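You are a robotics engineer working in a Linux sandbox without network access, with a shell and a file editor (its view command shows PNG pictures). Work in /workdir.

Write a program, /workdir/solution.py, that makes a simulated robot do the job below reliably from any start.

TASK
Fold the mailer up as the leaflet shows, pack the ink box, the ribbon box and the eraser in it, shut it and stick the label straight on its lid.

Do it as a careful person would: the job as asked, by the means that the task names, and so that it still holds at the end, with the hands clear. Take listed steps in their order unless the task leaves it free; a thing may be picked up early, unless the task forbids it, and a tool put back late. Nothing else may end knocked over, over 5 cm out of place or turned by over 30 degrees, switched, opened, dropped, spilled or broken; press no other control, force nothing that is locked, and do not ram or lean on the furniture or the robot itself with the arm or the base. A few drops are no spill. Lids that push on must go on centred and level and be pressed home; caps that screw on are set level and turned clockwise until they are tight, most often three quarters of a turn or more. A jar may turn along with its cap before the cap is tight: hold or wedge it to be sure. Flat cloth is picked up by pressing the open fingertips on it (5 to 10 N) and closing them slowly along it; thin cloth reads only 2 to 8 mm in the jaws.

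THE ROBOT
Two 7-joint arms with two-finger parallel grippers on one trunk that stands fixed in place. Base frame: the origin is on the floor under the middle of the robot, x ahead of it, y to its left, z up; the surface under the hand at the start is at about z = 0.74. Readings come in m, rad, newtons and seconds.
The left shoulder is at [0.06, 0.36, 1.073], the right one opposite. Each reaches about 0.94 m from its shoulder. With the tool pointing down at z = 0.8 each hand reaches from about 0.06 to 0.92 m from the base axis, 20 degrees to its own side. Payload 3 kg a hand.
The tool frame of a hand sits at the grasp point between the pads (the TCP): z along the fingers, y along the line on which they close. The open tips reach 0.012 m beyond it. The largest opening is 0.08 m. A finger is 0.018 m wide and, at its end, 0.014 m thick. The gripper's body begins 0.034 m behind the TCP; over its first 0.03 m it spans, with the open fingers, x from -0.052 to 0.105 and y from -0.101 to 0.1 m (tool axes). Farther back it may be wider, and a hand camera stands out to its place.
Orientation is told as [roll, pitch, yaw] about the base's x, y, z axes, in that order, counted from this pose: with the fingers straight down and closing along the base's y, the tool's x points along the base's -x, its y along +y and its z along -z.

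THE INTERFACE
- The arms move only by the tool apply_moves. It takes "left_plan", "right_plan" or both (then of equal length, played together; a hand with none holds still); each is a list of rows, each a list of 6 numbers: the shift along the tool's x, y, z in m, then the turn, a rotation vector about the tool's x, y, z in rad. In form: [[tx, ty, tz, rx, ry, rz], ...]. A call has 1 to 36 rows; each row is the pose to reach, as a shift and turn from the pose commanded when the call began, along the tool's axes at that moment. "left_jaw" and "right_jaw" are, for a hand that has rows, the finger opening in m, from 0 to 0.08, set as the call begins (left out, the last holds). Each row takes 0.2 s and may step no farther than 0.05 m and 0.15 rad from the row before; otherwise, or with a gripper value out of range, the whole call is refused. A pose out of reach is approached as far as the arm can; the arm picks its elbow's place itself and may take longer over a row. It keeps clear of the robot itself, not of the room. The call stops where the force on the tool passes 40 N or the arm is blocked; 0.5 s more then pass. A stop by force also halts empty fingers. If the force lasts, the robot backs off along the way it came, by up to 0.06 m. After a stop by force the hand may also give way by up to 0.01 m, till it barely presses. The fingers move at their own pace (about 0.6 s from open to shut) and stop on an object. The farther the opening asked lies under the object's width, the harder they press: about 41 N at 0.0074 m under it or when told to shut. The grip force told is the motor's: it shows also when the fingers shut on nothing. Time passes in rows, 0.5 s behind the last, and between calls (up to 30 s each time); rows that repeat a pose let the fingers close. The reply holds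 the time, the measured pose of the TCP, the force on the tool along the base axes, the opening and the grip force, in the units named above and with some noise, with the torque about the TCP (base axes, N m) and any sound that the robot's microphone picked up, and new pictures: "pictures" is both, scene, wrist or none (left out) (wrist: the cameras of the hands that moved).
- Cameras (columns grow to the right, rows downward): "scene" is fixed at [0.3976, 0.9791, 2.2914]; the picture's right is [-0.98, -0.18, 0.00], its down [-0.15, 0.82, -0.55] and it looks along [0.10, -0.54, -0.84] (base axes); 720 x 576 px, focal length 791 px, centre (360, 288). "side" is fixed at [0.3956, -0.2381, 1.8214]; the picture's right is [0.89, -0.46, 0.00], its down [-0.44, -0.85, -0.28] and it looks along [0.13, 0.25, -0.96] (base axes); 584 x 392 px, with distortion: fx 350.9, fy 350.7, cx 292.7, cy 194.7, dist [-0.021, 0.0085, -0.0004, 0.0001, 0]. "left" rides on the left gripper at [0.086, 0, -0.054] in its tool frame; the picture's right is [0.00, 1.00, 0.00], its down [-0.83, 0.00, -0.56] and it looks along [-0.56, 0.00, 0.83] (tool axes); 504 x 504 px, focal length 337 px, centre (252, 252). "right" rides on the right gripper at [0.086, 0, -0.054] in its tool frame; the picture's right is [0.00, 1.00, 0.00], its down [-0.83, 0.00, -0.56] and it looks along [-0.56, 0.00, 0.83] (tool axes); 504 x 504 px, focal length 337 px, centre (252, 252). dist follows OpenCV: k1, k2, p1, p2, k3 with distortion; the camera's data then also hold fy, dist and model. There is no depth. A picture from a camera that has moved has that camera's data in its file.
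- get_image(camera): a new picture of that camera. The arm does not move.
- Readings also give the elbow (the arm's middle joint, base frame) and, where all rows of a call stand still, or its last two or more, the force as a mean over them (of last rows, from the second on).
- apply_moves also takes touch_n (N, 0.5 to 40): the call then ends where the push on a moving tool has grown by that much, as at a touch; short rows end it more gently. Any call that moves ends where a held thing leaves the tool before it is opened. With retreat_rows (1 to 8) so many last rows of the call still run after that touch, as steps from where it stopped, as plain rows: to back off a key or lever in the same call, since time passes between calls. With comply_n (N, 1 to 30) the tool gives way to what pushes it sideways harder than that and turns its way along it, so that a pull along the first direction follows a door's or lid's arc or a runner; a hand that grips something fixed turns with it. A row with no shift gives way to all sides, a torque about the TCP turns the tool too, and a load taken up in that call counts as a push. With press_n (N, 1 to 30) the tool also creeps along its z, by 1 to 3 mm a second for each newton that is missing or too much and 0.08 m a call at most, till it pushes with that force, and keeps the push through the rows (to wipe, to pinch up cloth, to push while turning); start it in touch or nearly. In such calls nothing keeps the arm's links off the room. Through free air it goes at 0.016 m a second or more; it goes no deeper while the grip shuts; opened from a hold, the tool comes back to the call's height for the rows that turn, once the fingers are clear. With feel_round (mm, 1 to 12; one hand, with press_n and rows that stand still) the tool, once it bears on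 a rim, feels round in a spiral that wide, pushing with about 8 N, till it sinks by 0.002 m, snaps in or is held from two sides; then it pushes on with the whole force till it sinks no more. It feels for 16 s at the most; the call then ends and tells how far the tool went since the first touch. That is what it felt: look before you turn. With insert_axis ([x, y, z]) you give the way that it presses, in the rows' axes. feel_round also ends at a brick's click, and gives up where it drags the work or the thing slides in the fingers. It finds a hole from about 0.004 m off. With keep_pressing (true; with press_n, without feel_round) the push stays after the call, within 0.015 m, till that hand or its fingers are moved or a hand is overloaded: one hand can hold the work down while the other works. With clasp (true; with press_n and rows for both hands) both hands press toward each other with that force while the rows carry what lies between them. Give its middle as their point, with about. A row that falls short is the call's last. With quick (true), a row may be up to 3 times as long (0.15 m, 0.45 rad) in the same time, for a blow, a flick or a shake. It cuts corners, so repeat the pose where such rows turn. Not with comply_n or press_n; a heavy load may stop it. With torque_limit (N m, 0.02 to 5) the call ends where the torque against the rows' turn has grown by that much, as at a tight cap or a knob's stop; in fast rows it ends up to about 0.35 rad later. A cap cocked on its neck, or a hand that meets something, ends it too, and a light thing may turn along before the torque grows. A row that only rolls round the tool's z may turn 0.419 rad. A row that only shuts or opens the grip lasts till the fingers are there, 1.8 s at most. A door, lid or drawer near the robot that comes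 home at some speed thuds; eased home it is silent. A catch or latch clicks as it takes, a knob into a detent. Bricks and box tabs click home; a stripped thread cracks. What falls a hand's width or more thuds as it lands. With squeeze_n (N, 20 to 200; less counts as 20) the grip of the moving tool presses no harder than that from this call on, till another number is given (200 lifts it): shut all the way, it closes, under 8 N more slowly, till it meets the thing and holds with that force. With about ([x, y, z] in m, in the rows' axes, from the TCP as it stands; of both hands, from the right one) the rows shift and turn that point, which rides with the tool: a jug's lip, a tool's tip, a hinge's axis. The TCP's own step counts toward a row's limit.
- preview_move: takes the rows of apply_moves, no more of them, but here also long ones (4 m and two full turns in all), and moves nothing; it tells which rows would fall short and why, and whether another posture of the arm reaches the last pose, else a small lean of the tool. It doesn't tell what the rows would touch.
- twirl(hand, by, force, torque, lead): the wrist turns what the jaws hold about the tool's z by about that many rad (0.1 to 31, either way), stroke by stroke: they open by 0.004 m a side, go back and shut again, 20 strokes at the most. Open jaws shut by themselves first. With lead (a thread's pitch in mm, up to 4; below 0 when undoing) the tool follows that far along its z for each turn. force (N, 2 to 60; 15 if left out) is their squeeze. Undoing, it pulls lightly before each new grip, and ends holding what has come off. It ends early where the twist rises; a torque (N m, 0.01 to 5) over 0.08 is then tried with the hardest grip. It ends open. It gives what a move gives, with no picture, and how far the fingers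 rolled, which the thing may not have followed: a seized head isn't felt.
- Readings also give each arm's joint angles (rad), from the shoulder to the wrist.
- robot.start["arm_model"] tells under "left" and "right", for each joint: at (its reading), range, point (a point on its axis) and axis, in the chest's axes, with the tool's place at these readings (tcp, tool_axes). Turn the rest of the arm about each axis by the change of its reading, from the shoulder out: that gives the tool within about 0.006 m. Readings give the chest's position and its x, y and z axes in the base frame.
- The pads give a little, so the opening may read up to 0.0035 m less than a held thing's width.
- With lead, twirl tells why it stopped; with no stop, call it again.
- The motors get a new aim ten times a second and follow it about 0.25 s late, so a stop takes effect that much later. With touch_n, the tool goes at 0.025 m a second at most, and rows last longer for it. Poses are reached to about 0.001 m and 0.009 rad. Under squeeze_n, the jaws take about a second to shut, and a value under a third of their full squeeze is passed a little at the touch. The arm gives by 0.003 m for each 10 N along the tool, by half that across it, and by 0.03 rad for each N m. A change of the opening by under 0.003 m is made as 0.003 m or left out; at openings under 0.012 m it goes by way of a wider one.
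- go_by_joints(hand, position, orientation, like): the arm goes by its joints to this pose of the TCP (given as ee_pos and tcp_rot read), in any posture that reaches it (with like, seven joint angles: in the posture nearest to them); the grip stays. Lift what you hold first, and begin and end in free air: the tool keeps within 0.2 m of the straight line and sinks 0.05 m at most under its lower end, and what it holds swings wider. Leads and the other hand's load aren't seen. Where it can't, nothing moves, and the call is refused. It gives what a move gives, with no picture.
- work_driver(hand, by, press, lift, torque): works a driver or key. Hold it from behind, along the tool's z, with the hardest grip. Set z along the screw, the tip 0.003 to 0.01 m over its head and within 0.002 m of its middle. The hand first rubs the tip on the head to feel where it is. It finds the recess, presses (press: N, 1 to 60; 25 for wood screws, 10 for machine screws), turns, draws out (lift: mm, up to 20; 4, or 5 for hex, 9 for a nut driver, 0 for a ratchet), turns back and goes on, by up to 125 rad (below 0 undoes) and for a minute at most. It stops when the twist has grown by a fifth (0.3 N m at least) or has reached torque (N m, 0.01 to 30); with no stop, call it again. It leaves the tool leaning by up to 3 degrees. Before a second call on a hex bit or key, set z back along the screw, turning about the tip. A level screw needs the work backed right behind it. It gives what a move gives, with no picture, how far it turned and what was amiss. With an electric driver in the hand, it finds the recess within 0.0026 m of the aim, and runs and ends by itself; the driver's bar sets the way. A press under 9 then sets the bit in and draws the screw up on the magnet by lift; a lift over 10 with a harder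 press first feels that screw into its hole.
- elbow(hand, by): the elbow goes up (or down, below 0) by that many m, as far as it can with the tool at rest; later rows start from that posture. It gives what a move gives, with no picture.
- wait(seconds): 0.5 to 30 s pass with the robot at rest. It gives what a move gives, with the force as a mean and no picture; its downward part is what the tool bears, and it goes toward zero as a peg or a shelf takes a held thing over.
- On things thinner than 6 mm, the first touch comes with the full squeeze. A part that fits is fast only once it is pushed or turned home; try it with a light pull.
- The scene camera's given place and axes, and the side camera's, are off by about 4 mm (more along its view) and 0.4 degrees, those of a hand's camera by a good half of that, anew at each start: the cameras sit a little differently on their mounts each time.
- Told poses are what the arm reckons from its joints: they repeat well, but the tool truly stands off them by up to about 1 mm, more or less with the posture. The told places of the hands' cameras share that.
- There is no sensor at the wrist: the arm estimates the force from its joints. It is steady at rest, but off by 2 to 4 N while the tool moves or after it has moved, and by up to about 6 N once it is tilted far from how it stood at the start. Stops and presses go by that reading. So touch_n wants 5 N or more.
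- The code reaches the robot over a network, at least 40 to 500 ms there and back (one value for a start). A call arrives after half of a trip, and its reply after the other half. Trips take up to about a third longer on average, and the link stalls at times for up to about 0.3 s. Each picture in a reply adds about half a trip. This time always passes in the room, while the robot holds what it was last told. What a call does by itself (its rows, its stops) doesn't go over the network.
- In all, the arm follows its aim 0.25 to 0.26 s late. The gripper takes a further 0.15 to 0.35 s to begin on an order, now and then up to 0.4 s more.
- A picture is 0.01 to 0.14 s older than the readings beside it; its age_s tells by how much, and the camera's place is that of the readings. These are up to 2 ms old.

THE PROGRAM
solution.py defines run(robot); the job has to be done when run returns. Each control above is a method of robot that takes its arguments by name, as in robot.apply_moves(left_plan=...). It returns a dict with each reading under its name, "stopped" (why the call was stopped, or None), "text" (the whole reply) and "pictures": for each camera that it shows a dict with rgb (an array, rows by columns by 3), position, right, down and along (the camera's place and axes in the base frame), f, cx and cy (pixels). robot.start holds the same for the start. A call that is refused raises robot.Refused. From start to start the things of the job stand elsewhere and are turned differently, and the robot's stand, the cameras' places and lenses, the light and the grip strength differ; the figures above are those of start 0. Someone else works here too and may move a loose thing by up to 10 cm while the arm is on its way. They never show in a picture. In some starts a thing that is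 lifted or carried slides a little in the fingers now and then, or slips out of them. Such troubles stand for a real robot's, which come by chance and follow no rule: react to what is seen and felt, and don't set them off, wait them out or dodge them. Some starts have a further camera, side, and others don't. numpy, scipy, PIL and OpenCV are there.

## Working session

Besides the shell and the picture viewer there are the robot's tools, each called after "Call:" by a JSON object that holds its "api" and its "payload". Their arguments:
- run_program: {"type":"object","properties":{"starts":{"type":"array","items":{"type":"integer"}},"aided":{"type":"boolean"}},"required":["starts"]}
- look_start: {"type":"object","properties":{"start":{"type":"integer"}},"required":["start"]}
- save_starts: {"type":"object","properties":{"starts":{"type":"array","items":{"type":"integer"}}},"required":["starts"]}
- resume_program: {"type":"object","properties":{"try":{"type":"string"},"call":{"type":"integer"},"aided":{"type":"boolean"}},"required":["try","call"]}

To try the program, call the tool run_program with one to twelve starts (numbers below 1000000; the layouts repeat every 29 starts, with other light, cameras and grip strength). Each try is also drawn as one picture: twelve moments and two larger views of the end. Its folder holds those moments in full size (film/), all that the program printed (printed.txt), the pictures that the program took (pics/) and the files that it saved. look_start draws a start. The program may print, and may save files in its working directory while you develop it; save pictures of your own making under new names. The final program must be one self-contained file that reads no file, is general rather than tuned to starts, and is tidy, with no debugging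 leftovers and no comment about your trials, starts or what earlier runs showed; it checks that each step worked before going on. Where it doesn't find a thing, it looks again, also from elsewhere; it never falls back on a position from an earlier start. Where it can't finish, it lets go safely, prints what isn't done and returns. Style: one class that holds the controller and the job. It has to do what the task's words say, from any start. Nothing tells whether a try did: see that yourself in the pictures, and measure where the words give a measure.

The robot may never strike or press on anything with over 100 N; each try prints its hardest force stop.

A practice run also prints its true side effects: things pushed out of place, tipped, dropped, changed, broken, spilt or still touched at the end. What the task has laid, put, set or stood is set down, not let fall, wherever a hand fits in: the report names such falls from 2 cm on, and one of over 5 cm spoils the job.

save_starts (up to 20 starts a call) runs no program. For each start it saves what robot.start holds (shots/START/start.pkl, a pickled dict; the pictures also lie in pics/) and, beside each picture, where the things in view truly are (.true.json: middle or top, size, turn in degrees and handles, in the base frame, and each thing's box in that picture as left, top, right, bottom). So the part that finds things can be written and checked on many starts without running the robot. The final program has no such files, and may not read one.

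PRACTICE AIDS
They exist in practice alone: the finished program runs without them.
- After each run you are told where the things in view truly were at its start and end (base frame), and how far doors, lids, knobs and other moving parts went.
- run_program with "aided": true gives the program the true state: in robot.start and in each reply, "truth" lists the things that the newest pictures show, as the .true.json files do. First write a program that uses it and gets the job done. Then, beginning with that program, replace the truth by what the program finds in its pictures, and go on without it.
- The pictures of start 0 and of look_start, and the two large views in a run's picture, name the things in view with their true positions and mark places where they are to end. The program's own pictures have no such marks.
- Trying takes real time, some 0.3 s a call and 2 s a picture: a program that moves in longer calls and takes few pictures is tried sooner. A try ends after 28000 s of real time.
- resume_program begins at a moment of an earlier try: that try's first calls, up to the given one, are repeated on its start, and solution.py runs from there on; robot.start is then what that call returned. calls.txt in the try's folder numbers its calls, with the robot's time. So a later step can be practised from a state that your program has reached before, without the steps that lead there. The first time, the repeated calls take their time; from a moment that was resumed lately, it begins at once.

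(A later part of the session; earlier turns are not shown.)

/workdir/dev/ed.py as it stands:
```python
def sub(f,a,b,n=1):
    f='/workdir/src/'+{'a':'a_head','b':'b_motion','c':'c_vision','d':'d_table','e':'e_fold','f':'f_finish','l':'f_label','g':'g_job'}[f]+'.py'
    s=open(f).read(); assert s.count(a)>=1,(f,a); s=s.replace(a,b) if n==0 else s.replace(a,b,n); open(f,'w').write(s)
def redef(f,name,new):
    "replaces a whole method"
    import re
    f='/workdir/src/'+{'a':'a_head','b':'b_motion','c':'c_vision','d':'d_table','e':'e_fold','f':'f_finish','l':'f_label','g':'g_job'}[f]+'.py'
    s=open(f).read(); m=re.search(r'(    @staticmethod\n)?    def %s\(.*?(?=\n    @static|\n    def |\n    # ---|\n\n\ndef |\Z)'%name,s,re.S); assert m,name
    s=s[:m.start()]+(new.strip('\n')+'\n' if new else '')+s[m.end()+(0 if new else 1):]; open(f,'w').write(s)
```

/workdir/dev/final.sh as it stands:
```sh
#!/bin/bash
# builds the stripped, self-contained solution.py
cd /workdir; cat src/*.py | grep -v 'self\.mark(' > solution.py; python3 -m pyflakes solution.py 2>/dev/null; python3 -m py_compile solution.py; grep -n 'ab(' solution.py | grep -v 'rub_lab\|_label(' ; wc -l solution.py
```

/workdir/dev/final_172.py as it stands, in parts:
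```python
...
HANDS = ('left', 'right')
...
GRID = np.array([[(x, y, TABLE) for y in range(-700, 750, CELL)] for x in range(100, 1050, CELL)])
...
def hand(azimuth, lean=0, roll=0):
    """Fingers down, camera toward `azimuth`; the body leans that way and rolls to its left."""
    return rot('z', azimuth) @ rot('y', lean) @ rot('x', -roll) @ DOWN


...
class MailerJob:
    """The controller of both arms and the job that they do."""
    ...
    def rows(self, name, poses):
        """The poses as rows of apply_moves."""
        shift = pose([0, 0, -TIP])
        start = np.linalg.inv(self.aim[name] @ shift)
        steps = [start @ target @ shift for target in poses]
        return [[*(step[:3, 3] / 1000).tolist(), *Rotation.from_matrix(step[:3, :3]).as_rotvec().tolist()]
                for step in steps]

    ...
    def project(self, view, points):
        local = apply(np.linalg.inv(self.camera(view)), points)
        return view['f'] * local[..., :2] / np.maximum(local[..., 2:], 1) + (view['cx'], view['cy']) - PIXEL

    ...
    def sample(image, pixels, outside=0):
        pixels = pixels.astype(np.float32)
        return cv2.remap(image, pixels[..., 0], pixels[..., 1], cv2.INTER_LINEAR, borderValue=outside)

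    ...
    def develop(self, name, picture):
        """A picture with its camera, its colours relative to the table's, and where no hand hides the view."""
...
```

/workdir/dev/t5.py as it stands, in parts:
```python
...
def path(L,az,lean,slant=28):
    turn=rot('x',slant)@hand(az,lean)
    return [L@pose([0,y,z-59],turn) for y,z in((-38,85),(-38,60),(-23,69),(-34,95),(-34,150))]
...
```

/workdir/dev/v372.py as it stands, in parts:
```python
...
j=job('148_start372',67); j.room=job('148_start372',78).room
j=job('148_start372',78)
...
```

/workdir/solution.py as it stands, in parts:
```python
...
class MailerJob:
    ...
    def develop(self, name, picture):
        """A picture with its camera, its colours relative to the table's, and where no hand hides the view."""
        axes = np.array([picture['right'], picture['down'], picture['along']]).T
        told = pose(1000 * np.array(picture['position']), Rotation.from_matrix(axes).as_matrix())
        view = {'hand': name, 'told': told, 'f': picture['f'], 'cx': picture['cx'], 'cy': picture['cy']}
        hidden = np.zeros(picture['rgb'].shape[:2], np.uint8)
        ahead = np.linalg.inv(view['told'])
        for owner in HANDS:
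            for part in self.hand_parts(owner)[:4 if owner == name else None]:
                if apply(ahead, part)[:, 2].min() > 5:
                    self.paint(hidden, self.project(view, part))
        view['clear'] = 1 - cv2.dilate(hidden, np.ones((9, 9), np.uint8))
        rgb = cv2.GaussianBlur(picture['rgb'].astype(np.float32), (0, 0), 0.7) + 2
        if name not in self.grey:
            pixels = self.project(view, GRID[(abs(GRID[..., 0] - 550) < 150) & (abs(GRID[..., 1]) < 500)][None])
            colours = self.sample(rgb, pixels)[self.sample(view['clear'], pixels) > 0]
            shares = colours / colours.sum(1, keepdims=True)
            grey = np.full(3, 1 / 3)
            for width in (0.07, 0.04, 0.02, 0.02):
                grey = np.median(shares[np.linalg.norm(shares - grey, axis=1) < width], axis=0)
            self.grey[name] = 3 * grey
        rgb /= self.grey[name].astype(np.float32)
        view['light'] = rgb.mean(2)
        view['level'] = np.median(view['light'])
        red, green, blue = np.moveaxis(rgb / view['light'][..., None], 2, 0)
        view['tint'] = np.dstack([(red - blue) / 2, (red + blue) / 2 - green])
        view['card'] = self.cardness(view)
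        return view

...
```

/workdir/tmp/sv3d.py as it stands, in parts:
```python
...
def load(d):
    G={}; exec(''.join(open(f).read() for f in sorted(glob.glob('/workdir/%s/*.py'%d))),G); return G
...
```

View /workdir/tmp/a.png

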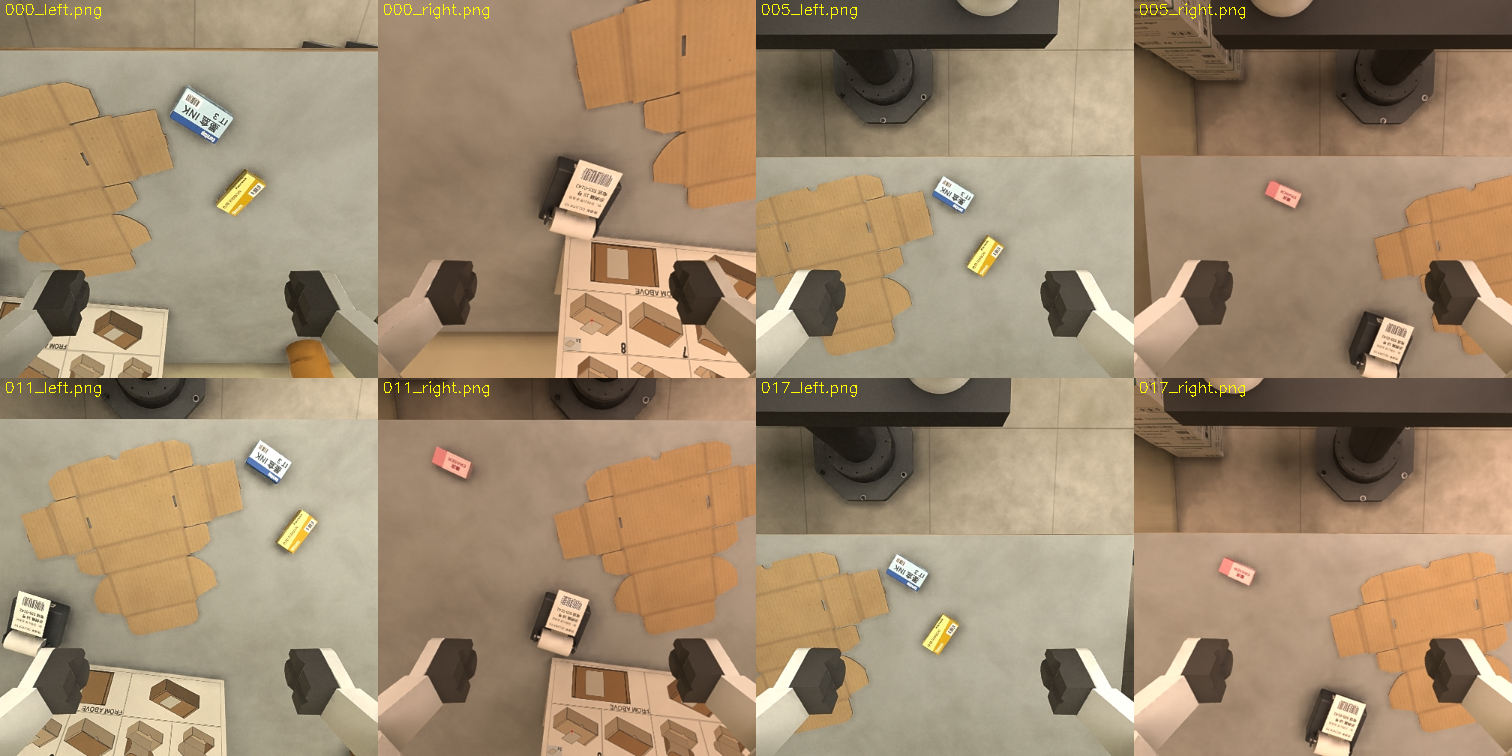

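```bash
cd /workdir; cat > dev/wb.py <<'EOF'
import sys,json,glob,os,re,warnings,numpy as np
from PIL import Image
warnings.simplefilter('ignore')
exec(open('/workdir/dev/final_172.py').read())
def pic(p):
    d=json.load(open(p[:-3]+'json')); d['rgb']=np.array(Image.open(p).convert('RGB')); return d
def reading(base):
    r={}
    for h in HANDS:
        d=pic(f'{base}_{h}.png'); A=np.array([d['right'],d['down'],d['along']]).T
        C=np.array([[0,1,0],[-.83,0,-.56],[-.56,0,.83]]).T; T=Rotation.from_matrix(A@np.linalg.inv(C)).as_matrix()
        r[h+'_ee_pos']=np.array(d['position'])-T@[.086,0,-.054]; r[h+'_tcp_rot']=Rotation.from_matrix(T@hand(180).T).as_euler('xyz'); r[h+'_opening']=.08
    return r
class R: pass
seen=set(); rows=[]
for d in sorted(glob.glob('/workdir/runs/1[3-9]?_start*'),reverse=True):
    s=d.split('start')[-1]
    if s in seen: continue
    fs=sorted(glob.glob(d+'/pics/*_left.png'))
    if len(fs)<2: continue
    base=fs[1][:-9]
    if not os.path.exists(base+'_right.png') or abs(pic(fs[1])['position'][2]-1.25)>.01: continue
    seen.add(s)
    r=R(); r.start=reading(base); j=MailerJob(r); j.reading=r.start
    for h in HANDS:
        p=pic(f'{base}_{h}.png'); v=j.develop(h,p); old=j.grey[h]/3
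        rgb=cv2.GaussianBlur(p['rgb'].astype(np.float32),(0,0),0.7)+2
        px=j.project(v, GRID[(abs(GRID[..., 0] - 550) < 150) & (abs(GRID[..., 1]) < 500)][None])
        col=j.sample(rgb,px)[j.sample(v['clear'],px)>0]; sh=col/col.sum(1,keepdims=True)
        warmth=sh[:,0]-sh[:,2]
        g=np.median(sh[warmth<=np.median(warmth)],axis=0); g0=g
        for w in (0.04,0.02,0.02): g=np.median(sh[np.linalg.norm(sh-g,axis=1)<w],axis=0)
        near=np.linalg.norm(sh-g,axis=1)<.02
        rows.append((s,h[0],np.linalg.norm(g-1/3),np.linalg.norm(g-old),near.mean(),np.median(col[near].mean(1)),g.round(3),np.linalg.norm(g-g0)))
print(len(rows))
for key,rev,t in((2,1,'cast'),(3,1,'diff'),(4,0,'share'),(5,0,'dark'),(5,1,'bright')):
    print(t)
    for r in sorted(rows,key=lambda r:np.nan_to_num(r[key],nan=9),reverse=bool(rev))[:5]: print('  %s %s cast %.3f diff %.4f share %.2f level %.0f %s %.4f'%r)
G=np.array([r[6] for r in rows]); print(G.mean(0),G.std(0),G.min(0),G.max(0))
EOF
python3 dev/wb.py
```

```text
274
cast
  467 r cast 0.082 diff nan share 0.74 level 140 [0.392 0.332 0.276] 0.0014
  446 r cast 0.070 diff 0.0000 share 0.60 level 144 [0.383 0.333 0.284] 0.0007
  354 r cast 0.062 diff 0.0000 share 0.56 level 120 [0.374 0.34  0.287] 0.0007
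  411 r cast 0.061 diff 0.0000 share 0.84 level 128 [0.373 0.34  0.287] 0.0029
  443 r cast 0.061 diff 0.0000 share 0.68 level 128 [0.375 0.335 0.289] 0.0015
diff
  467 r cast 0.082 diff nan share 0.74 level 140 [0.392 0.332 0.276] 0.0014
  450 r cast 0.038 diff 0.0000 share 0.69 level 138 [0.353 0.343 0.303] 0.0011
  449 r cast 0.040 diff 0.0000 share 0.72 level 111 [0.36  0.337 0.303] 0.0016
  448 r cast 0.053 diff 0.0000 share 0.62 level 120 [0.364 0.343 0.292] 0.0008
  435 r cast 0.019 diff 0.0000 share 0.62 level 148 [0.345 0.336 0.319] 0.0009
share
  454 r cast 0.003 diff 0.0000 share 0.41 level 122 [0.335 0.333 0.331] 0.0005
  396 r cast 0.011 diff 0.0000 share 0.41 level 147 [0.329 0.342 0.329] 0.0007
  425 r cast 0.051 diff 0.0000 share 0.42 level 126 [0.367 0.337 0.295] 0.0013
  367 r cast 0.012 diff 0.0000 share 0.42 level 138 [0.337 0.339 0.324] 0.0005
  371 l cast 0.028 diff 0.0000 share 0.48 level 136 [0.353 0.334 0.313] 0.0004
dark
  382 r cast 0.028 diff 0.0000 share 0.84 level 77 [0.349 0.34  0.311] 0.0032
  333 r cast 0.015 diff 0.0000 share 0.71 level 98 [0.33  0.345 0.325] 0.0037
  343 r cast 0.014 diff 0.0000 share 0.69 level 98 [0.34  0.338 0.322] 0.0021
  437 r cast 0.030 diff 0.0000 share 0.78 level 101 [0.347 0.344 0.309] 0.0027
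  426 r cast 0.023 diff 0.0000 share 0.83 level 101 [0.344 0.341 0.315] 0.0019
bright
  358 l cast 0.009 diff 0.0000 share 0.56 level 188 [0.337 0.338 0.326] 0.0003
  420 l cast 0.034 diff 0.0000 share 0.58 level 181 [0.353 0.34  0.307] 0.0006
  392 l cast 0.042 diff 0.0000 share 0.71 level 179 [0.359 0.34  0.301] 0.0008
  467 l cast 0.040 diff 0.0000 share 0.57 level 170 [0.356 0.343 0.302] 0.0004
  416 r cast 0.012 diff 0.0000 share 0.64 level 170 [0.325 0.342 0.333] 0.0004
[0.34570804 0.3400256  0.31410578] [0.01146442 0.00323802 0.01124576] [0.314 0.329 0.276] [0.392 0.35  0.34 ]
```

Call:
{"api": "save_starts", "payload": {"starts": [500,501,502,503,504,505,506,507,508,509,510,511,512,513,514,515,516,517,518,519]}}

```text
shots/500: start.pkl, pics/000_scene.true.json, pics/000_right.true.json, pics/000_left.true.json, pics/000_side.true.json
shots/501: start.pkl, pics/000_scene.true.json, pics/000_right.true.json, pics/000_left.true.json, pics/000_side.true.json
shots/502: start.pkl, pics/000_scene.true.json, pics/000_right.true.json, pics/000_left.true.json, pics/000_side.true.json
shots/503: start.pkl, pics/000_scene.true.json, pics/000_right.true.json, pics/000_left.true.json, pics/000_side.true.json
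shots/504: start.pkl, pics/000_scene.true.json, pics/000_right.true.json, pics/000_left.true.json, pics/000_side.true.json
shots/505: start.pkl, pics/000_scene.true.json, pics/000_right.true.json, pics/000_left.true.json, pics/000_side.true.json
shots/506: start.pkl, pics/000_scene.true.json, pics/000_right.true.json, pics/000_left.true.json, pics/000_side.true.json
shots/507: start.pkl, pics/000_scene.true.json, pics/000_right.true.json, pics/000_left.true.json, pics/000_side.true.json
shots/508: start.pkl, pics/000_scene.true.json, pics/000_right.true.json, pics/000_left.true.json, pics/000_side.true.json
shots/509: start.pkl, pics/000_scene.true.json, pics/000_right.true.json, pics/000_left.true.json, pics/000_side.true.json
shots/510: start.pkl, pics/000_scene.true.json, pics/000_right.true.json, pics/000_left.true.json, pics/000_side.true.json
shots/511: start.pkl, pics/000_scene.true.json, pics/000_right.true.json, pics/000_left.true.json, pics/000_side.true.json
shots/512: start.pkl, pics/000_scene.true.json, pics/000_right.true.json, pics/000_left.true.json, pics/000_side.true.json
shots/513: start.pkl, pics/000_scene.true.json, pics/000_right.true.json, pics/000_left.true.json, pics/000_side.true.json
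shots/514: start.pkl, pics/000_scene.true.json, pics/000_right.true.json, pics/000_left.true.json, pics/000_side.true.json
shots/515: start.pkl, pics/000_scene.true.json, pics/000_right.true.json, pics/000_left.true.json, pics/000_side.true.json
shots/516: start.pkl, pics/000_scene.true.json, pics/000_right.true.json, pics/000_left.true.json, pics/000_side.true.json
shots/517: start.pkl, pics/000_scene.true.json, pics/000_right.true.json, pics/000_left.true.json, pics/000_side.true.json
shots/518: start.pkl, pics/000_scene.true.json, pics/000_right.true.json, pics/000_left.true.json, pics/000_side.true.json
shots/519: start.pkl, pics/000_scene.true.json, pics/000_right.true.json, pics/000_left.true.json, pics/000_side.true.json
```

```bash
cd /workdir/dev; cat > e1.py <<'EOF'
from ed import *
sub('c', '''            grey = np.full(3, 1 / 3)
            for width in (0.07, 0.04, 0.02, 0.02):
''', '''            warmth = shares[:, 0] - shares[:, 2]
            grey = np.median(shares[warmth <= np.median(warmth)], axis=0)
            for width in (0.04, 0.02, 0.02):
''')
EOF
python3 e1.py; cd ..; python3 dev/sv410.py 174_start467 005,011; dev/final.sh; awk 'length>120' solution.py; diff dev/final_172.py solution.py; cp solution.py dev/final_175.py; rm -rf src_175; cp -r src src_175
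```

```text
('005', '011') [556.  40.] -76 edge 395.0 goal [535. 145. -90.] fresh [535. 145. -90.] {'i': [468.0, 295.0], 'r': [595.0, 361.0], 'e': [467.0, -363.0]}
1803 solution.py
396,397c396,398
<             grey = np.full(3, 1 / 3)
<             for width in (0.07, 0.04, 0.02, 0.02):
---
>             warmth = shares[:, 0] - shares[:, 2]
>             grey = np.median(shares[warmth <= np.median(warmth)], axis=0)
>             for width in (0.04, 0.02, 0.02):
```

Call:
{"api": "save_starts", "payload": {"starts": [520,521,522,523,524,525,526,527,528,529,530,531,532,533,534,535,536,537,538,539]}}

```text
shots/520: start.pkl, pics/000_scene.true.json, pics/000_right.true.json, pics/000_left.true.json, pics/000_side.true.json
shots/521: start.pkl, pics/000_scene.true.json, pics/000_right.true.json, pics/000_left.true.json, pics/000_side.true.json
shots/522: start.pkl, pics/000_scene.true.json, pics/000_right.true.json, pics/000_left.true.json, pics/000_side.true.json
shots/523: start.pkl, pics/000_scene.true.json, pics/000_right.true.json, pics/000_left.true.json, pics/000_side.true.json
shots/524: start.pkl, pics/000_scene.true.json, pics/000_right.true.json, pics/000_left.true.json, pics/000_side.true.json
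shots/525: start.pkl, pics/000_scene.true.json, pics/000_right.true.json, pics/000_left.true.json, pics/000_side.true.json
shots/526: start.pkl, pics/000_scene.true.json, pics/000_right.true.json, pics/000_left.true.json, pics/000_side.true.json
shots/527: start.pkl, pics/000_scene.true.json, pics/000_right.true.json, pics/000_left.true.json, pics/000_side.true.json
shots/528: start.pkl, pics/000_scene.true.json, pics/000_right.true.json, pics/000_left.true.json, pics/000_side.true.json
shots/529: start.pkl, pics/000_scene.true.json, pics/000_right.true.json, pics/000_left.true.json, pics/000_side.true.json
shots/530: start.pkl, pics/000_scene.true.json, pics/000_right.true.json, pics/000_left.true.json, pics/000_side.true.json
shots/531: start.pkl, pics/000_scene.true.json, pics/000_right.true.json, pics/000_left.true.json, pics/000_side.true.json
shots/532: start.pkl, pics/000_scene.true.json, pics/000_right.true.json, pics/000_left.true.json, pics/000_side.true.json
shots/533: start.pkl, pics/000_scene.true.json, pics/000_right.true.json, pics/000_left.true.json, pics/000_side.true.json
shots/534: start.pkl, pics/000_scene.true.json, pics/000_right.true.json, pics/000_left.true.json, pics/000_side.true.json
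shots/535: start.pkl, pics/000_scene.true.json, pics/000_right.true.json, pics/000_left.true.json, pics/000_side.true.json
shots/536: start.pkl, pics/000_scene.true.json, pics/000_right.true.json, pics/000_left.true.json, pics/000_side.true.json
shots/537: start.pkl, pics/000_scene.true.json, pics/000_right.true.json, pics/000_left.true.json, pics/000_side.true.json
shots/538: start.pkl, pics/000_scene.true.json, pics/000_right.true.json, pics/000_left.true.json, pics/000_side.true.json
shots/539: start.pkl, pics/000_scene.true.json, pics/000_right.true.json, pics/000_left.true.json, pics/000_side.true.json
```

Call:
{"api": "save_starts", "payload": {"starts": [540,541,542,543,544,545,546,547,548,549,550,551,552,553,554,555,556,557,558,559]}}

```text
shots/540: start.pkl, pics/000_scene.true.json, pics/000_right.true.json, pics/000_left.true.json, pics/000_side.true.json
shots/541: start.pkl, pics/000_scene.true.json, pics/000_right.true.json, pics/000_left.true.json, pics/000_side.true.json
shots/542: start.pkl, pics/000_scene.true.json, pics/000_right.true.json, pics/000_left.true.json, pics/000_side.true.json
shots/543: start.pkl, pics/000_scene.true.json, pics/000_right.true.json, pics/000_left.true.json, pics/000_side.true.json
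shots/544: start.pkl, pics/000_scene.true.json, pics/000_right.true.json, pics/000_left.true.json, pics/000_side.true.json
shots/545: start.pkl, pics/000_scene.true.json, pics/000_right.true.json, pics/000_left.true.json, pics/000_side.true.json
shots/546: start.pkl, pics/000_scene.true.json, pics/000_right.true.json, pics/000_left.true.json, pics/000_side.true.json
shots/547: start.pkl, pics/000_scene.true.json, pics/000_right.true.json, pics/000_left.true.json, pics/000_side.true.json
shots/548: start.pkl, pics/000_scene.true.json, pics/000_right.true.json, pics/000_left.true.json, pics/000_side.true.json
shots/549: start.pkl, pics/000_scene.true.json, pics/000_right.true.json, pics/000_left.true.json, pics/000_side.true.json
shots/550: start.pkl, pics/000_scene.true.json, pics/000_right.true.json, pics/000_left.true.json, pics/000_side.true.json
shots/551: start.pkl, pics/000_scene.true.json, pics/000_right.true.json, pics/000_left.true.json, pics/000_side.true.json
shots/552: start.pkl, pics/000_scene.true.json, pics/000_right.true.json, pics/000_left.true.json, pics/000_side.true.json
shots/553: start.pkl, pics/000_scene.true.json, pics/000_right.true.json, pics/000_left.true.json, pics/000_side.true.json
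shots/554: start.pkl, pics/000_scene.true.json, pics/000_right.true.json, pics/000_left.true.json, pics/000_side.true.json
shots/555: start.pkl, pics/000_scene.true.json, pics/000_right.true.json, pics/000_left.true.json, pics/000_side.true.json
shots/556: start.pkl, pics/000_scene.true.json, pics/000_right.true.json, pics/000_left.true.json, pics/000_side.true.json
shots/557: start.pkl, pics/000_scene.true.json, pics/000_right.true.json, pics/000_left.true.json, pics/000_side.true.json
shots/558: start.pkl, pics/000_scene.true.json, pics/000_right.true.json, pics/000_left.true.json, pics/000_side.true.json
shots/559: start.pkl, pics/000_scene.true.json, pics/000_right.true.json, pics/000_left.true.json, pics/000_side.true.json
```

Call:
{"api": "save_starts", "payload": {"starts": [560,561,562,563,564,565,566,567,568,569,570,571,572,573,574,575,576,577,578,579]}}

```text
shots/560: start.pkl, pics/000_scene.true.json, pics/000_right.true.json, pics/000_left.true.json, pics/000_side.true.json
shots/561: start.pkl, pics/000_scene.true.json, pics/000_right.true.json, pics/000_left.true.json, pics/000_side.true.json
shots/562: start.pkl, pics/000_scene.true.json, pics/000_right.true.json, pics/000_left.true.json, pics/000_side.true.json
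shots/563: start.pkl, pics/000_scene.true.json, pics/000_right.true.json, pics/000_left.true.json, pics/000_side.true.json
shots/564: start.pkl, pics/000_scene.true.json, pics/000_right.true.json, pics/000_left.true.json, pics/000_side.true.json
shots/565: start.pkl, pics/000_scene.true.json, pics/000_right.true.json, pics/000_left.true.json, pics/000_side.true.json
shots/566: start.pkl, pics/000_scene.true.json, pics/000_right.true.json, pics/000_left.true.json, pics/000_side.true.json
shots/567: start.pkl, pics/000_scene.true.json, pics/000_right.true.json, pics/000_left.true.json, pics/000_side.true.json
shots/568: start.pkl, pics/000_scene.true.json, pics/000_right.true.json, pics/000_left.true.json, pics/000_side.true.json
shots/569: start.pkl, pics/000_scene.true.json, pics/000_right.true.json, pics/000_left.true.json, pics/000_side.true.json
shots/570: start.pkl, pics/000_scene.true.json, pics/000_right.true.json, pics/000_left.true.json, pics/000_side.true.json
shots/571: start.pkl, pics/000_scene.true.json, pics/000_right.true.json, pics/000_left.true.json, pics/000_side.true.json
shots/572: start.pkl, pics/000_scene.true.json, pics/000_right.true.json, pics/000_left.true.json, pics/000_side.true.json
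shots/573: start.pkl, pics/000_scene.true.json, pics/000_right.true.json, pics/000_left.true.json, pics/000_side.true.json
shots/574: start.pkl, pics/000_scene.true.json, pics/000_right.true.json, pics/000_left.true.json, pics/000_side.true.json
shots/575: start.pkl, pics/000_scene.true.json, pics/000_right.true.json, pics/000_left.true.json, pics/000_side.true.json
shots/576: start.pkl, pics/000_scene.true.json, pics/000_right.true.json, pics/000_left.true.json, pics/000_side.true.json
shots/577: start.pkl, pics/000_scene.true.json, pics/000_right.true.json, pics/000_left.true.json, pics/000_side.true.json
shots/578: start.pkl, pics/000_scene.true.json, pics/000_right.true.json, pics/000_left.true.json, pics/000_side.true.json
shots/579: start.pkl, pics/000_scene.true.json, pics/000_right.true.json, pics/000_left.true.json, pics/000_side.true.json
```

Call:
{"api": "save_starts", "payload": {"starts": [580,581,582,583,584,585,586,587,588,589,590,591,592,593,594,595,596,597,598,599]}}

```text
shots/580: start.pkl, pics/000_scene.true.json, pics/000_right.true.json, pics/000_left.true.json, pics/000_side.true.json
shots/581: start.pkl, pics/000_scene.true.json, pics/000_right.true.json, pics/000_left.true.json, pics/000_side.true.json
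shots/582: start.pkl, pics/000_scene.true.json, pics/000_right.true.json, pics/000_left.true.json, pics/000_side.true.json
shots/583: start.pkl, pics/000_scene.true.json, pics/000_right.true.json, pics/000_left.true.json, pics/000_side.true.json
shots/584: start.pkl, pics/000_scene.true.json, pics/000_right.true.json, pics/000_left.true.json, pics/000_side.true.json
shots/585: start.pkl, pics/000_scene.true.json, pics/000_right.true.json, pics/000_left.true.json, pics/000_side.true.json
shots/586: start.pkl, pics/000_scene.true.json, pics/000_right.true.json, pics/000_left.true.json, pics/000_side.true.json
shots/587: start.pkl, pics/000_scene.true.json, pics/000_right.true.json, pics/000_left.true.json, pics/000_side.true.json
shots/588: start.pkl, pics/000_scene.true.json, pics/000_right.true.json, pics/000_left.true.json, pics/000_side.true.json
shots/589: start.pkl, pics/000_scene.true.json, pics/000_right.true.json, pics/000_left.true.json, pics/000_side.true.json
shots/590: start.pkl, pics/000_scene.true.json, pics/000_right.true.json, pics/000_left.true.json, pics/000_side.true.json
shots/591: start.pkl, pics/000_scene.true.json, pics/000_right.true.json, pics/000_left.true.json, pics/000_side.true.json
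shots/592: start.pkl, pics/000_scene.true.json, pics/000_right.true.json, pics/000_left.true.json, pics/000_side.true.json
shots/593: start.pkl, pics/000_scene.true.json, pics/000_right.true.json, pics/000_left.true.json, pics/000_side.true.json
shots/594: start.pkl, pics/000_scene.true.json, pics/000_right.true.json, pics/000_left.true.json, pics/000_side.true.json
shots/595: start.pkl, pics/000_scene.true.json, pics/000_right.true.json, pics/000_left.true.json, pics/000_side.true.json
shots/596: start.pkl, pics/000_scene.true.json, pics/000_right.true.json, pics/000_left.true.json, pics/000_side.true.json
shots/597: start.pkl, pics/000_scene.true.json, pics/000_right.true.json, pics/000_left.true.json, pics/000_side.true.json
shots/598: start.pkl, pics/000_scene.true.json, pics/000_right.true.json, pics/000_left.true.json, pics/000_side.true.json
shots/599: start.pkl, pics/000_scene.true.json, pics/000_right.true.json, pics/000_left.true.json, pics/000_side.true.json
```

```bash
cd /workdir; cat > dev/ext.py <<'EOF'
import pickle,numpy as np
exec(open('/workdir/solution.py').read())
class R: pass
rows=[]
for s in range(500,600):
    st=pickle.load(open(f'/workdir/shots/{s}/start.pkl','rb')); r=R(); r.start=st; j=MailerJob(r); j.reading=st
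    for h in HANDS:
        p=st['pictures'][h]; v=j.develop(h,p); g=j.grey[h]/3
        tab=(np.linalg.norm(cv2.blur(v['tint'],(5,5)),axis=2)<.03)&(v['clear']>0)
        rgb=p['rgb'].astype(np.float32); hp=(rgb-cv2.GaussianBlur(rgb,(0,0),2))
        noise=np.median(abs(hp[tab]))/np.median(v['light'][tab])
        sharp=np.percentile(cv2.morphologyEx(np.log(v['light']),cv2.MORPH_GRADIENT,np.ones((3,3),np.uint8)),99)
        rows.append((s,s%29,h[0],g[0]-g[2],g[1],np.median(v['light'][tab]),noise,sharp))
for key,rev,t in((3,1,'red'),(3,0,'blue'),(4,1,'green'),(4,0,'magenta'),(5,0,'dark'),(5,1,'bright'),(6,1,'noise'),(7,0,'blur')):
    print(t)
    for r in sorted(rows,key=lambda r:r[key],reverse=bool(rev))[:4]: print('  %d L%d %s warm %.3f g %.3f level %.0f noise %.4f sharp %.2f'%r)
EOF
python3 dev/ext.py
```

```text
red
  591 L11 r warm 0.082 g 0.341 level 130 noise 0.0102 sharp 0.69
  575 L24 r warm 0.081 g 0.338 level 108 noise 0.0064 sharp 0.71
  549 L27 r warm 0.080 g 0.342 level 133 noise 0.0084 sharp 0.68
  569 L18 r warm 0.080 g 0.340 level 105 noise 0.0080 sharp 0.67
blue
  538 L16 l warm -0.022 g 0.346 level 145 noise 0.0043 sharp 0.45
  556 L5 r warm -0.008 g 0.340 level 109 noise 0.0087 sharp 0.77
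  564 L13 l warm -0.007 g 0.343 level 140 noise 0.0089 sharp 0.79
  556 L5 l warm -0.007 g 0.340 level 110 noise 0.0051 sharp 0.52
green
  576 L25 r warm 0.047 g 0.348 level 115 noise 0.0081 sharp 0.60
  530 L8 r warm 0.052 g 0.348 level 106 noise 0.0085 sharp 0.76
  563 L12 r warm 0.047 g 0.347 level 151 noise 0.0081 sharp 0.70
  509 L16 r warm 0.064 g 0.347 level 100 noise 0.0106 sharp 0.80
magenta
  571 L20 l warm 0.012 g 0.332 level 159 noise 0.0035 sharp 0.53
  532 L10 l warm 0.034 g 0.333 level 164 noise 0.0034 sharp 0.66
  546 L24 r warm 0.067 g 0.333 level 108 noise 0.0108 sharp 0.61
  586 L6 l warm 0.062 g 0.333 level 119 noise 0.0052 sharp 0.58
dark
  555 L4 l warm 0.040 g 0.338 level 83 noise 0.0120 sharp 0.68
  578 L27 r warm 0.038 g 0.346 level 94 noise 0.0154 sharp 0.57
  534 L12 r warm 0.047 g 0.343 level 96 noise 0.0076 sharp 0.71
  550 L28 r warm 0.052 g 0.340 level 96 noise 0.0157 sharp 0.74
bright
  514 L21 l warm 0.015 g 0.346 level 174 noise 0.0098 sharp 0.60
  597 L17 r warm 0.009 g 0.342 level 166 noise 0.0061 sharp 0.82
  541 L19 r warm 0.027 g 0.337 level 166 noise 0.0064 sharp 0.50
  532 L10 l warm 0.034 g 0.333 level 164 noise 0.0034 sharp 0.66
noise
  550 L28 r warm 0.052 g 0.340 level 96 noise 0.0157 sharp 0.74
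  578 L27 r warm 0.038 g 0.346 level 94 noise 0.0154 sharp 0.57
  523 L1 l warm 0.026 g 0.339 level 111 noise 0.0148 sharp 0.55
  589 L9 r warm 0.048 g 0.339 level 130 noise 0.0142 sharp 0.54
blur
  529 L7 l warm 0.031 g 0.340 level 127 noise 0.0068 sharp 0.45
  526 L4 l warm 0.046 g 0.344 level 146 noise 0.0038 sharp 0.45
  538 L16 l warm -0.022 g 0.346 level 145 noise 0.0043 sharp 0.45
  558 L7 l warm 0.035 g 0.342 level 137 noise 0.0052 sharp 0.46
```

Call:
{"api": "run_program", "payload": {"starts": [467,591,538,555,578,550,514,523,529,576,571,583]}}

```text
start 467: the program ran to its end; ended at 1149 s after 535 calls; force stops 0; side effects: none; picture: runs/180_start467/film.png
truly, at the start (base frame, m): mailer middle [0.555, 0.04, 0.741], turned -76.0 degrees; ink box middle [0.466, 0.297, 0.749], turned -122.0 degrees; mailer inside top [0.558, 0.041, 0.743], turned -76.0 degrees; ribbon box middle [0.593, 0.362, 0.748], turned 146.0 degrees; eraser middle [0.466, -0.362, 0.748], turned -115.0 degrees; label middle [0.744, -0.151, 0.799], turned -110.0 degrees; mailer right inner wall middle [0.598, -0.14, 0.741], turned to -0.0 degrees (shut 90.0, open 0.0); mailer right wall top middle [0.591, -0.11, 0.741], turned to -0.0 degrees (shut 90.0, open 0.0); mailer left inner wall middle [0.511, 0.219, 0.741], turned to -0.0 degrees (shut 90.0, open 0.0); label feeder middle [0.779, -0.164, 0.775], turned -110.0 degrees; mailer right outer wall middle [0.584, -0.079, 0.741], turned to -0.0 degrees (shut 90.0, open 0.0); mailer left wall top middle [0.518, 0.189, 0.741], turned to -0.0 degrees (shut 90.0, open 0.0); mailer right back ear middle [0.658, -0.051, 0.741], turned to 0.0 degrees (shut 90.0, open 0.0); mailer left outer wall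 middle [0.526, 0.158, 0.741], turned to -0.0 degrees (shut 90.0, open 0.0); mailer left front ear middle [0.452, 0.13, 0.741], turned to -0.0 degrees (shut 90.0, open 0.0); mailer right front ear middle [0.505, -0.088, 0.741], turned to -0.0 degrees (shut 90.0, open 0.0)
truly, at the end (base frame, m): mailer middle [0.559, 0.162, 0.741], turned -87.0 degrees; ink box middle [0.561, 0.201, 0.752], turned -177.0 degrees; mailer inside top [0.563, 0.162, 0.743], turned -87.0 degrees; ribbon box middle [0.561, 0.119, 0.751], turned -178.0 degrees; eraser middle [0.566, 0.162, 0.751], turned -177.0 degrees; label middle [0.564, 0.139, 0.798], turned -87.0 degrees; mailer left wall top middle [0.555, 0.252, 0.799], turned to 87.4 degrees (shut 90.0, open 0.0); mailer left outer wall middle [0.555, 0.256, 0.77], turned to 89.5 degrees (shut 90.0, open 0.0); mailer left inner wall middle [0.555, 0.248, 0.771], turned to 91.9 degrees (shut 90.0, open 0.0); mailer left lid wing middle [0.556, 0.239, 0.776], turned to 103.2 degrees (shut 90.0, open 0.0); mailer left back ear middle [0.583, 0.253, 0.768], turned to 89.4 degrees (shut 90.0, open 0.0)
truly, parts that move: mailer right inner wall turns from 90 (shut) to 0 (open) degrees: -0 at the start, -0.1 to 154.5 on the way, 92.6 at the end; mailer right wall top turns from 90 (shut) to 0 (open) degrees: -0 at the start, -0.6 to 89.4 on the way, 86.7 at the end; mailer left inner wall turns from 90 (shut) to 0 (open) degrees: -0 at the start, -0 to 154.5 on the way, 91.9 at the end; mailer right outer wall turns from 90 (shut) to 0 (open) degrees: -0 at the start, -0 to 90.5 on the way, 89.5 at the end; mailer left wall top turns from 90 (shut) to 0 (open) degrees: -0 at the start, -0.9 to 89.4 on the way, 87.4 at the end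; mailer right back ear turns from 90 (shut) to 0 (open) degrees: 0 at the start, -1.4 to 144.7 on the way, 89.4 at the end; mailer left outer wall turns from 90 (shut) to 0 (open) degrees: -0 at the start, -0 to 90.5 on the way, 89.5 at the end; mailer left front ear turns from 90 (shut) to 0 (open) degrees: -0 at the start, -41.1 to 151.5 on the way, 89.4 at the end
done

start 591: the program ran to its end; ended at 1243 s after 573 calls; force stops 0; side effects: none; picture: runs/180_start591/film.png
truly, at the start (base frame, m): mailer middle [0.528, -0.016, 0.741], turned 81.0 degrees; ink box middle [0.431, 0.269, 0.749], turned -32.0 degrees; mailer inside top [0.524, -0.016, 0.743], turned 81.0 degrees; ribbon box middle [0.548, 0.263, 0.748], turned -162.0 degrees; eraser middle [0.477, -0.301, 0.748], turned -165.0 degrees; label middle [0.698, -0.284, 0.799], turned -116.0 degrees; mailer left inner wall middle [0.498, -0.199, 0.741], turned to -0.0 degrees (shut 90.0, open 0.0); mailer left wall top middle [0.503, -0.168, 0.741], turned to -0.0 degrees (shut 90.0, open 0.0); mailer right inner wall middle [0.558, 0.166, 0.741], turned to -0.0 degrees (shut 90.0, open 0.0); mailer left outer wall middle [0.508, -0.137, 0.741], turned to -0.0 degrees (shut 90.0, open 0.0); mailer right wall top middle [0.553, 0.136, 0.741], turned to -0.0 degrees (shut 90.0, open 0.0); mailer left front ear middle [0.587, -0.14, 0.741], turned to -0.0 degrees (shut 90.0, open 0.0); mailer left back ear middle [0.432, -0.114, 0.741], turned to 0.0 degrees (shut 90.0, open 0.0); mailer right outer wall middle [0.548, 0.104, 0.741], turned to -0.0 degrees (shut 90.0, open 0.0); mailer right front ear middle [0.624, 0.082, 0.741], turned to -0.0 degrees (shut 90.0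, open 0.0); mailer left lid wing middle [0.355, -0.092, 0.741], turned to 0.0 degrees (shut 90.0, open 0.0)
truly, at the end (base frame, m): mailer middle [0.5, 0.035, 0.741], turned -84.0 degrees; ink box middle [0.498, 0.076, 0.752], turned 6.0 degrees; mailer inside top [0.504, 0.036, 0.743], turned -84.0 degrees; ribbon box middle [0.506, -0.008, 0.751], turned -174.0 degrees; eraser middle [0.507, 0.034, 0.751], turned -174.0 degrees; label middle [0.504, 0.016, 0.798], turned -85.0 degrees; mailer left wall top middle [0.491, 0.125, 0.799], turned to 87.6 degrees (shut 90.0, open 0.0); label feeder middle [0.732, -0.301, 0.775], turned -116.0 degrees; mailer left outer wall middle [0.49, 0.128, 0.77], turned to 89.5 degrees (shut 90.0, open 0.0); mailer left back ear middle [0.519, 0.128, 0.768], turned to 89.4 degrees (shut 90.0, open 0.0); mailer left inner wall middle [0.491, 0.121, 0.771], turned to 91.7 degrees (shut 90.0, open 0.0); mailer left front ear middle [0.461, 0.122, 0.769], turned to 89.4 degrees (shut 90.0, open 0.0); mailer left lid wing middle [0.493, 0.112, 0.776], turned to 103.2 degrees (shut 90.0, open 0.0); mailer right wall top middle [0.509, -0.054, 0.799], turned to 86.8 degrees (shut 90.0, open 0.0); mailer right outer wall middle [0.509, -0.058, 0.77], turned to 89.5 degrees (shut 90.0, open 0.0); mailer right front ear middle [0.48, -0.057, 0.769], turned to 89.4 degrees (shut 90.0, open 0.0)
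truly, parts that move: mailer left inner wall turns from 90 (shut) to 0 (open) degrees: -0 at the start, -0 to 154.5 on the way, 91.7 at the end; mailer left wall top turns from 90 (shut) to 0 (open) degrees: -0 at the start, -1.6 to 89.7 on the way, 87.6 at the end; mailer right inner wall turns from 90 (shut) to 0 (open) degrees: -0 at the start, -0.1 to 154.5 on the way, 92.4 at the end; mailer left outer wall turns from 90 (shut) to 0 (open) degrees: -0 at the start, -0 to 90.5 on the way, 89.5 at the end; mailer right wall top turns from 90 (shut) to 0 (open) degrees: -0 at the start, -1.5 to 89.9 on the way, 86.8 at the end; mailer left front ear turns from 90 (shut) to 0 (open) degrees: -0 at the start, -32.5 to 148.3 on the way, 89.4 at the end; mailer left back ear turns from 90 (shut) to 0 (open) degrees: 0 at the start, -0.7 to 147 on the way, 89.4 at the end; mailer right outer wall turns from 90 (shut) to 0 (open) degrees: -0 at the start, -0.1 to 90.5 on the way, 89.5 at the end
done

start 538: the program ran to its end; ended at 1103 s after 536 calls; force stops 0; side effects: none; picture: runs/180_start538/film.png
truly, at the start (base frame, m): mailer middle [0.454, -0.014, 0.741], turned -85.0 degrees; ink box middle [0.584, 0.256, 0.749], turned -146.0 degrees; mailer inside top [0.458, -0.014, 0.743], turned -85.0 degrees; ribbon box middle [0.611, 0.391, 0.748], turned 67.0 degrees; eraser middle [0.57, -0.343, 0.748], turned -16.0 degrees; label middle [0.652, -0.262, 0.799], turned -79.0 degrees; label feeder middle [0.689, -0.254, 0.775], turned -79.0 degrees; mailer right lid wing middle [0.621, -0.103, 0.741], turned to 0.0 degrees (shut 90.0, open 0.0); mailer right back ear middle [0.542, -0.12, 0.741], turned to 0.0 degrees (shut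 90.0, open 0.0); mailer left inner wall middle [0.439, 0.17, 0.741], turned to -0.0 degrees (shut 90.0, open 0.0); leaflet middle [0.882, -0.057, 0.873], turned -95.0 degrees; mailer left wall top middle [0.441, 0.139, 0.741], turned to -0.0 degrees (shut 90.0, open 0.0); mailer left back ear middle [0.523, 0.104, 0.741], turned to 0.0 degrees (shut 90.0, open 0.0); mailer right inner wall middle [0.469, -0.198, 0.741], turned to -0.0 degrees (shut 90.0, open 0.0); mailer left outer wall middle [0.444, 0.107, 0.741], turned to -0.0 degrees (shut 90.0, open 0.0); mailer left lid wing middle [0.604, 0.101, 0.741], turned to 0.0 degrees (shut 90.0, open 0.0)
truly, at the end (base frame, m): mailer middle [0.49, 0.082, 0.741], turned -85.0 degrees; mailer inside top [0.494, 0.083, 0.743], turned -85.0 degrees; eraser middle [0.497, 0.081, 0.751], turned 5.0 degrees; label middle [0.493, 0.061, 0.798], turned -85.0 degrees; label feeder middle [0.688, -0.255, 0.775], turned -79.0 degrees; mailer left wall top middle [0.482, 0.172, 0.799], turned to 86.9 degrees (shut 90.0, open 0.0); mailer left outer wall middle [0.481, 0.175, 0.77], turned to 89.5 degrees (shut 90.0, open 0.0); mailer left back ear middle [0.51, 0.175, 0.768], turned to 89.4 degrees (shut 90.0, open 0.0); mailer left inner wall middle [0.482, 0.168, 0.771], turned to 92.3 degrees (shut 90.0, open 0.0); mailer left front ear middle [0.452, 0.169, 0.769], turned to 89.4 degrees (shut 90.0, open 0.0); mailer left lid wing middle [0.484, 0.159, 0.776], turned to 103.3 degrees (shut 90.0, open 0.0)
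truly, parts that move: mailer right lid wing turns from 90 (shut) to 0 (open) degrees: 0 at the start, 0 to 172 on the way, 91.9 at the end; mailer right back ear turns from 90 (shut) to 0 (open) degrees: 0 at the start, -1.3 to 147.4 on the way, 89.4 at the end; mailer left inner wall turns from 90 (shut) to 0 (open) degrees: -0 at the start, -0 to 154.6 on the way, 92.3 at the end; mailer left wall top turns from 90 (shut) to 0 (open) degrees: -0 at the start, -1.6 to 89.1 on the way, 86.9 at the end; mailer left back ear turns from 90 (shut) to 0 (open) degrees: 0 at the start, -1.3 to 147.5 on the way, 89.4 at the end; mailer right inner wall turns from 90 (shut) to 0 (open) degrees: -0 at the start, -0.1 to 154.5 on the way, 92.5 at the end; mailer left outer wall turns from 90 (shut) to 0 (open) degrees: -0 at the start, -0 to 90.5 on the way, 89.5 at the end; mailer left lid wing turns from 90 (shut) to 0 (open) degrees: 0 at the start, 0 to 172 on the way, 103.3 at the end
done

start 555: the program ran to its end; ended at 1238 s after 592 calls; force stops 0; side effects: none; picture: runs/180_start555/film.png
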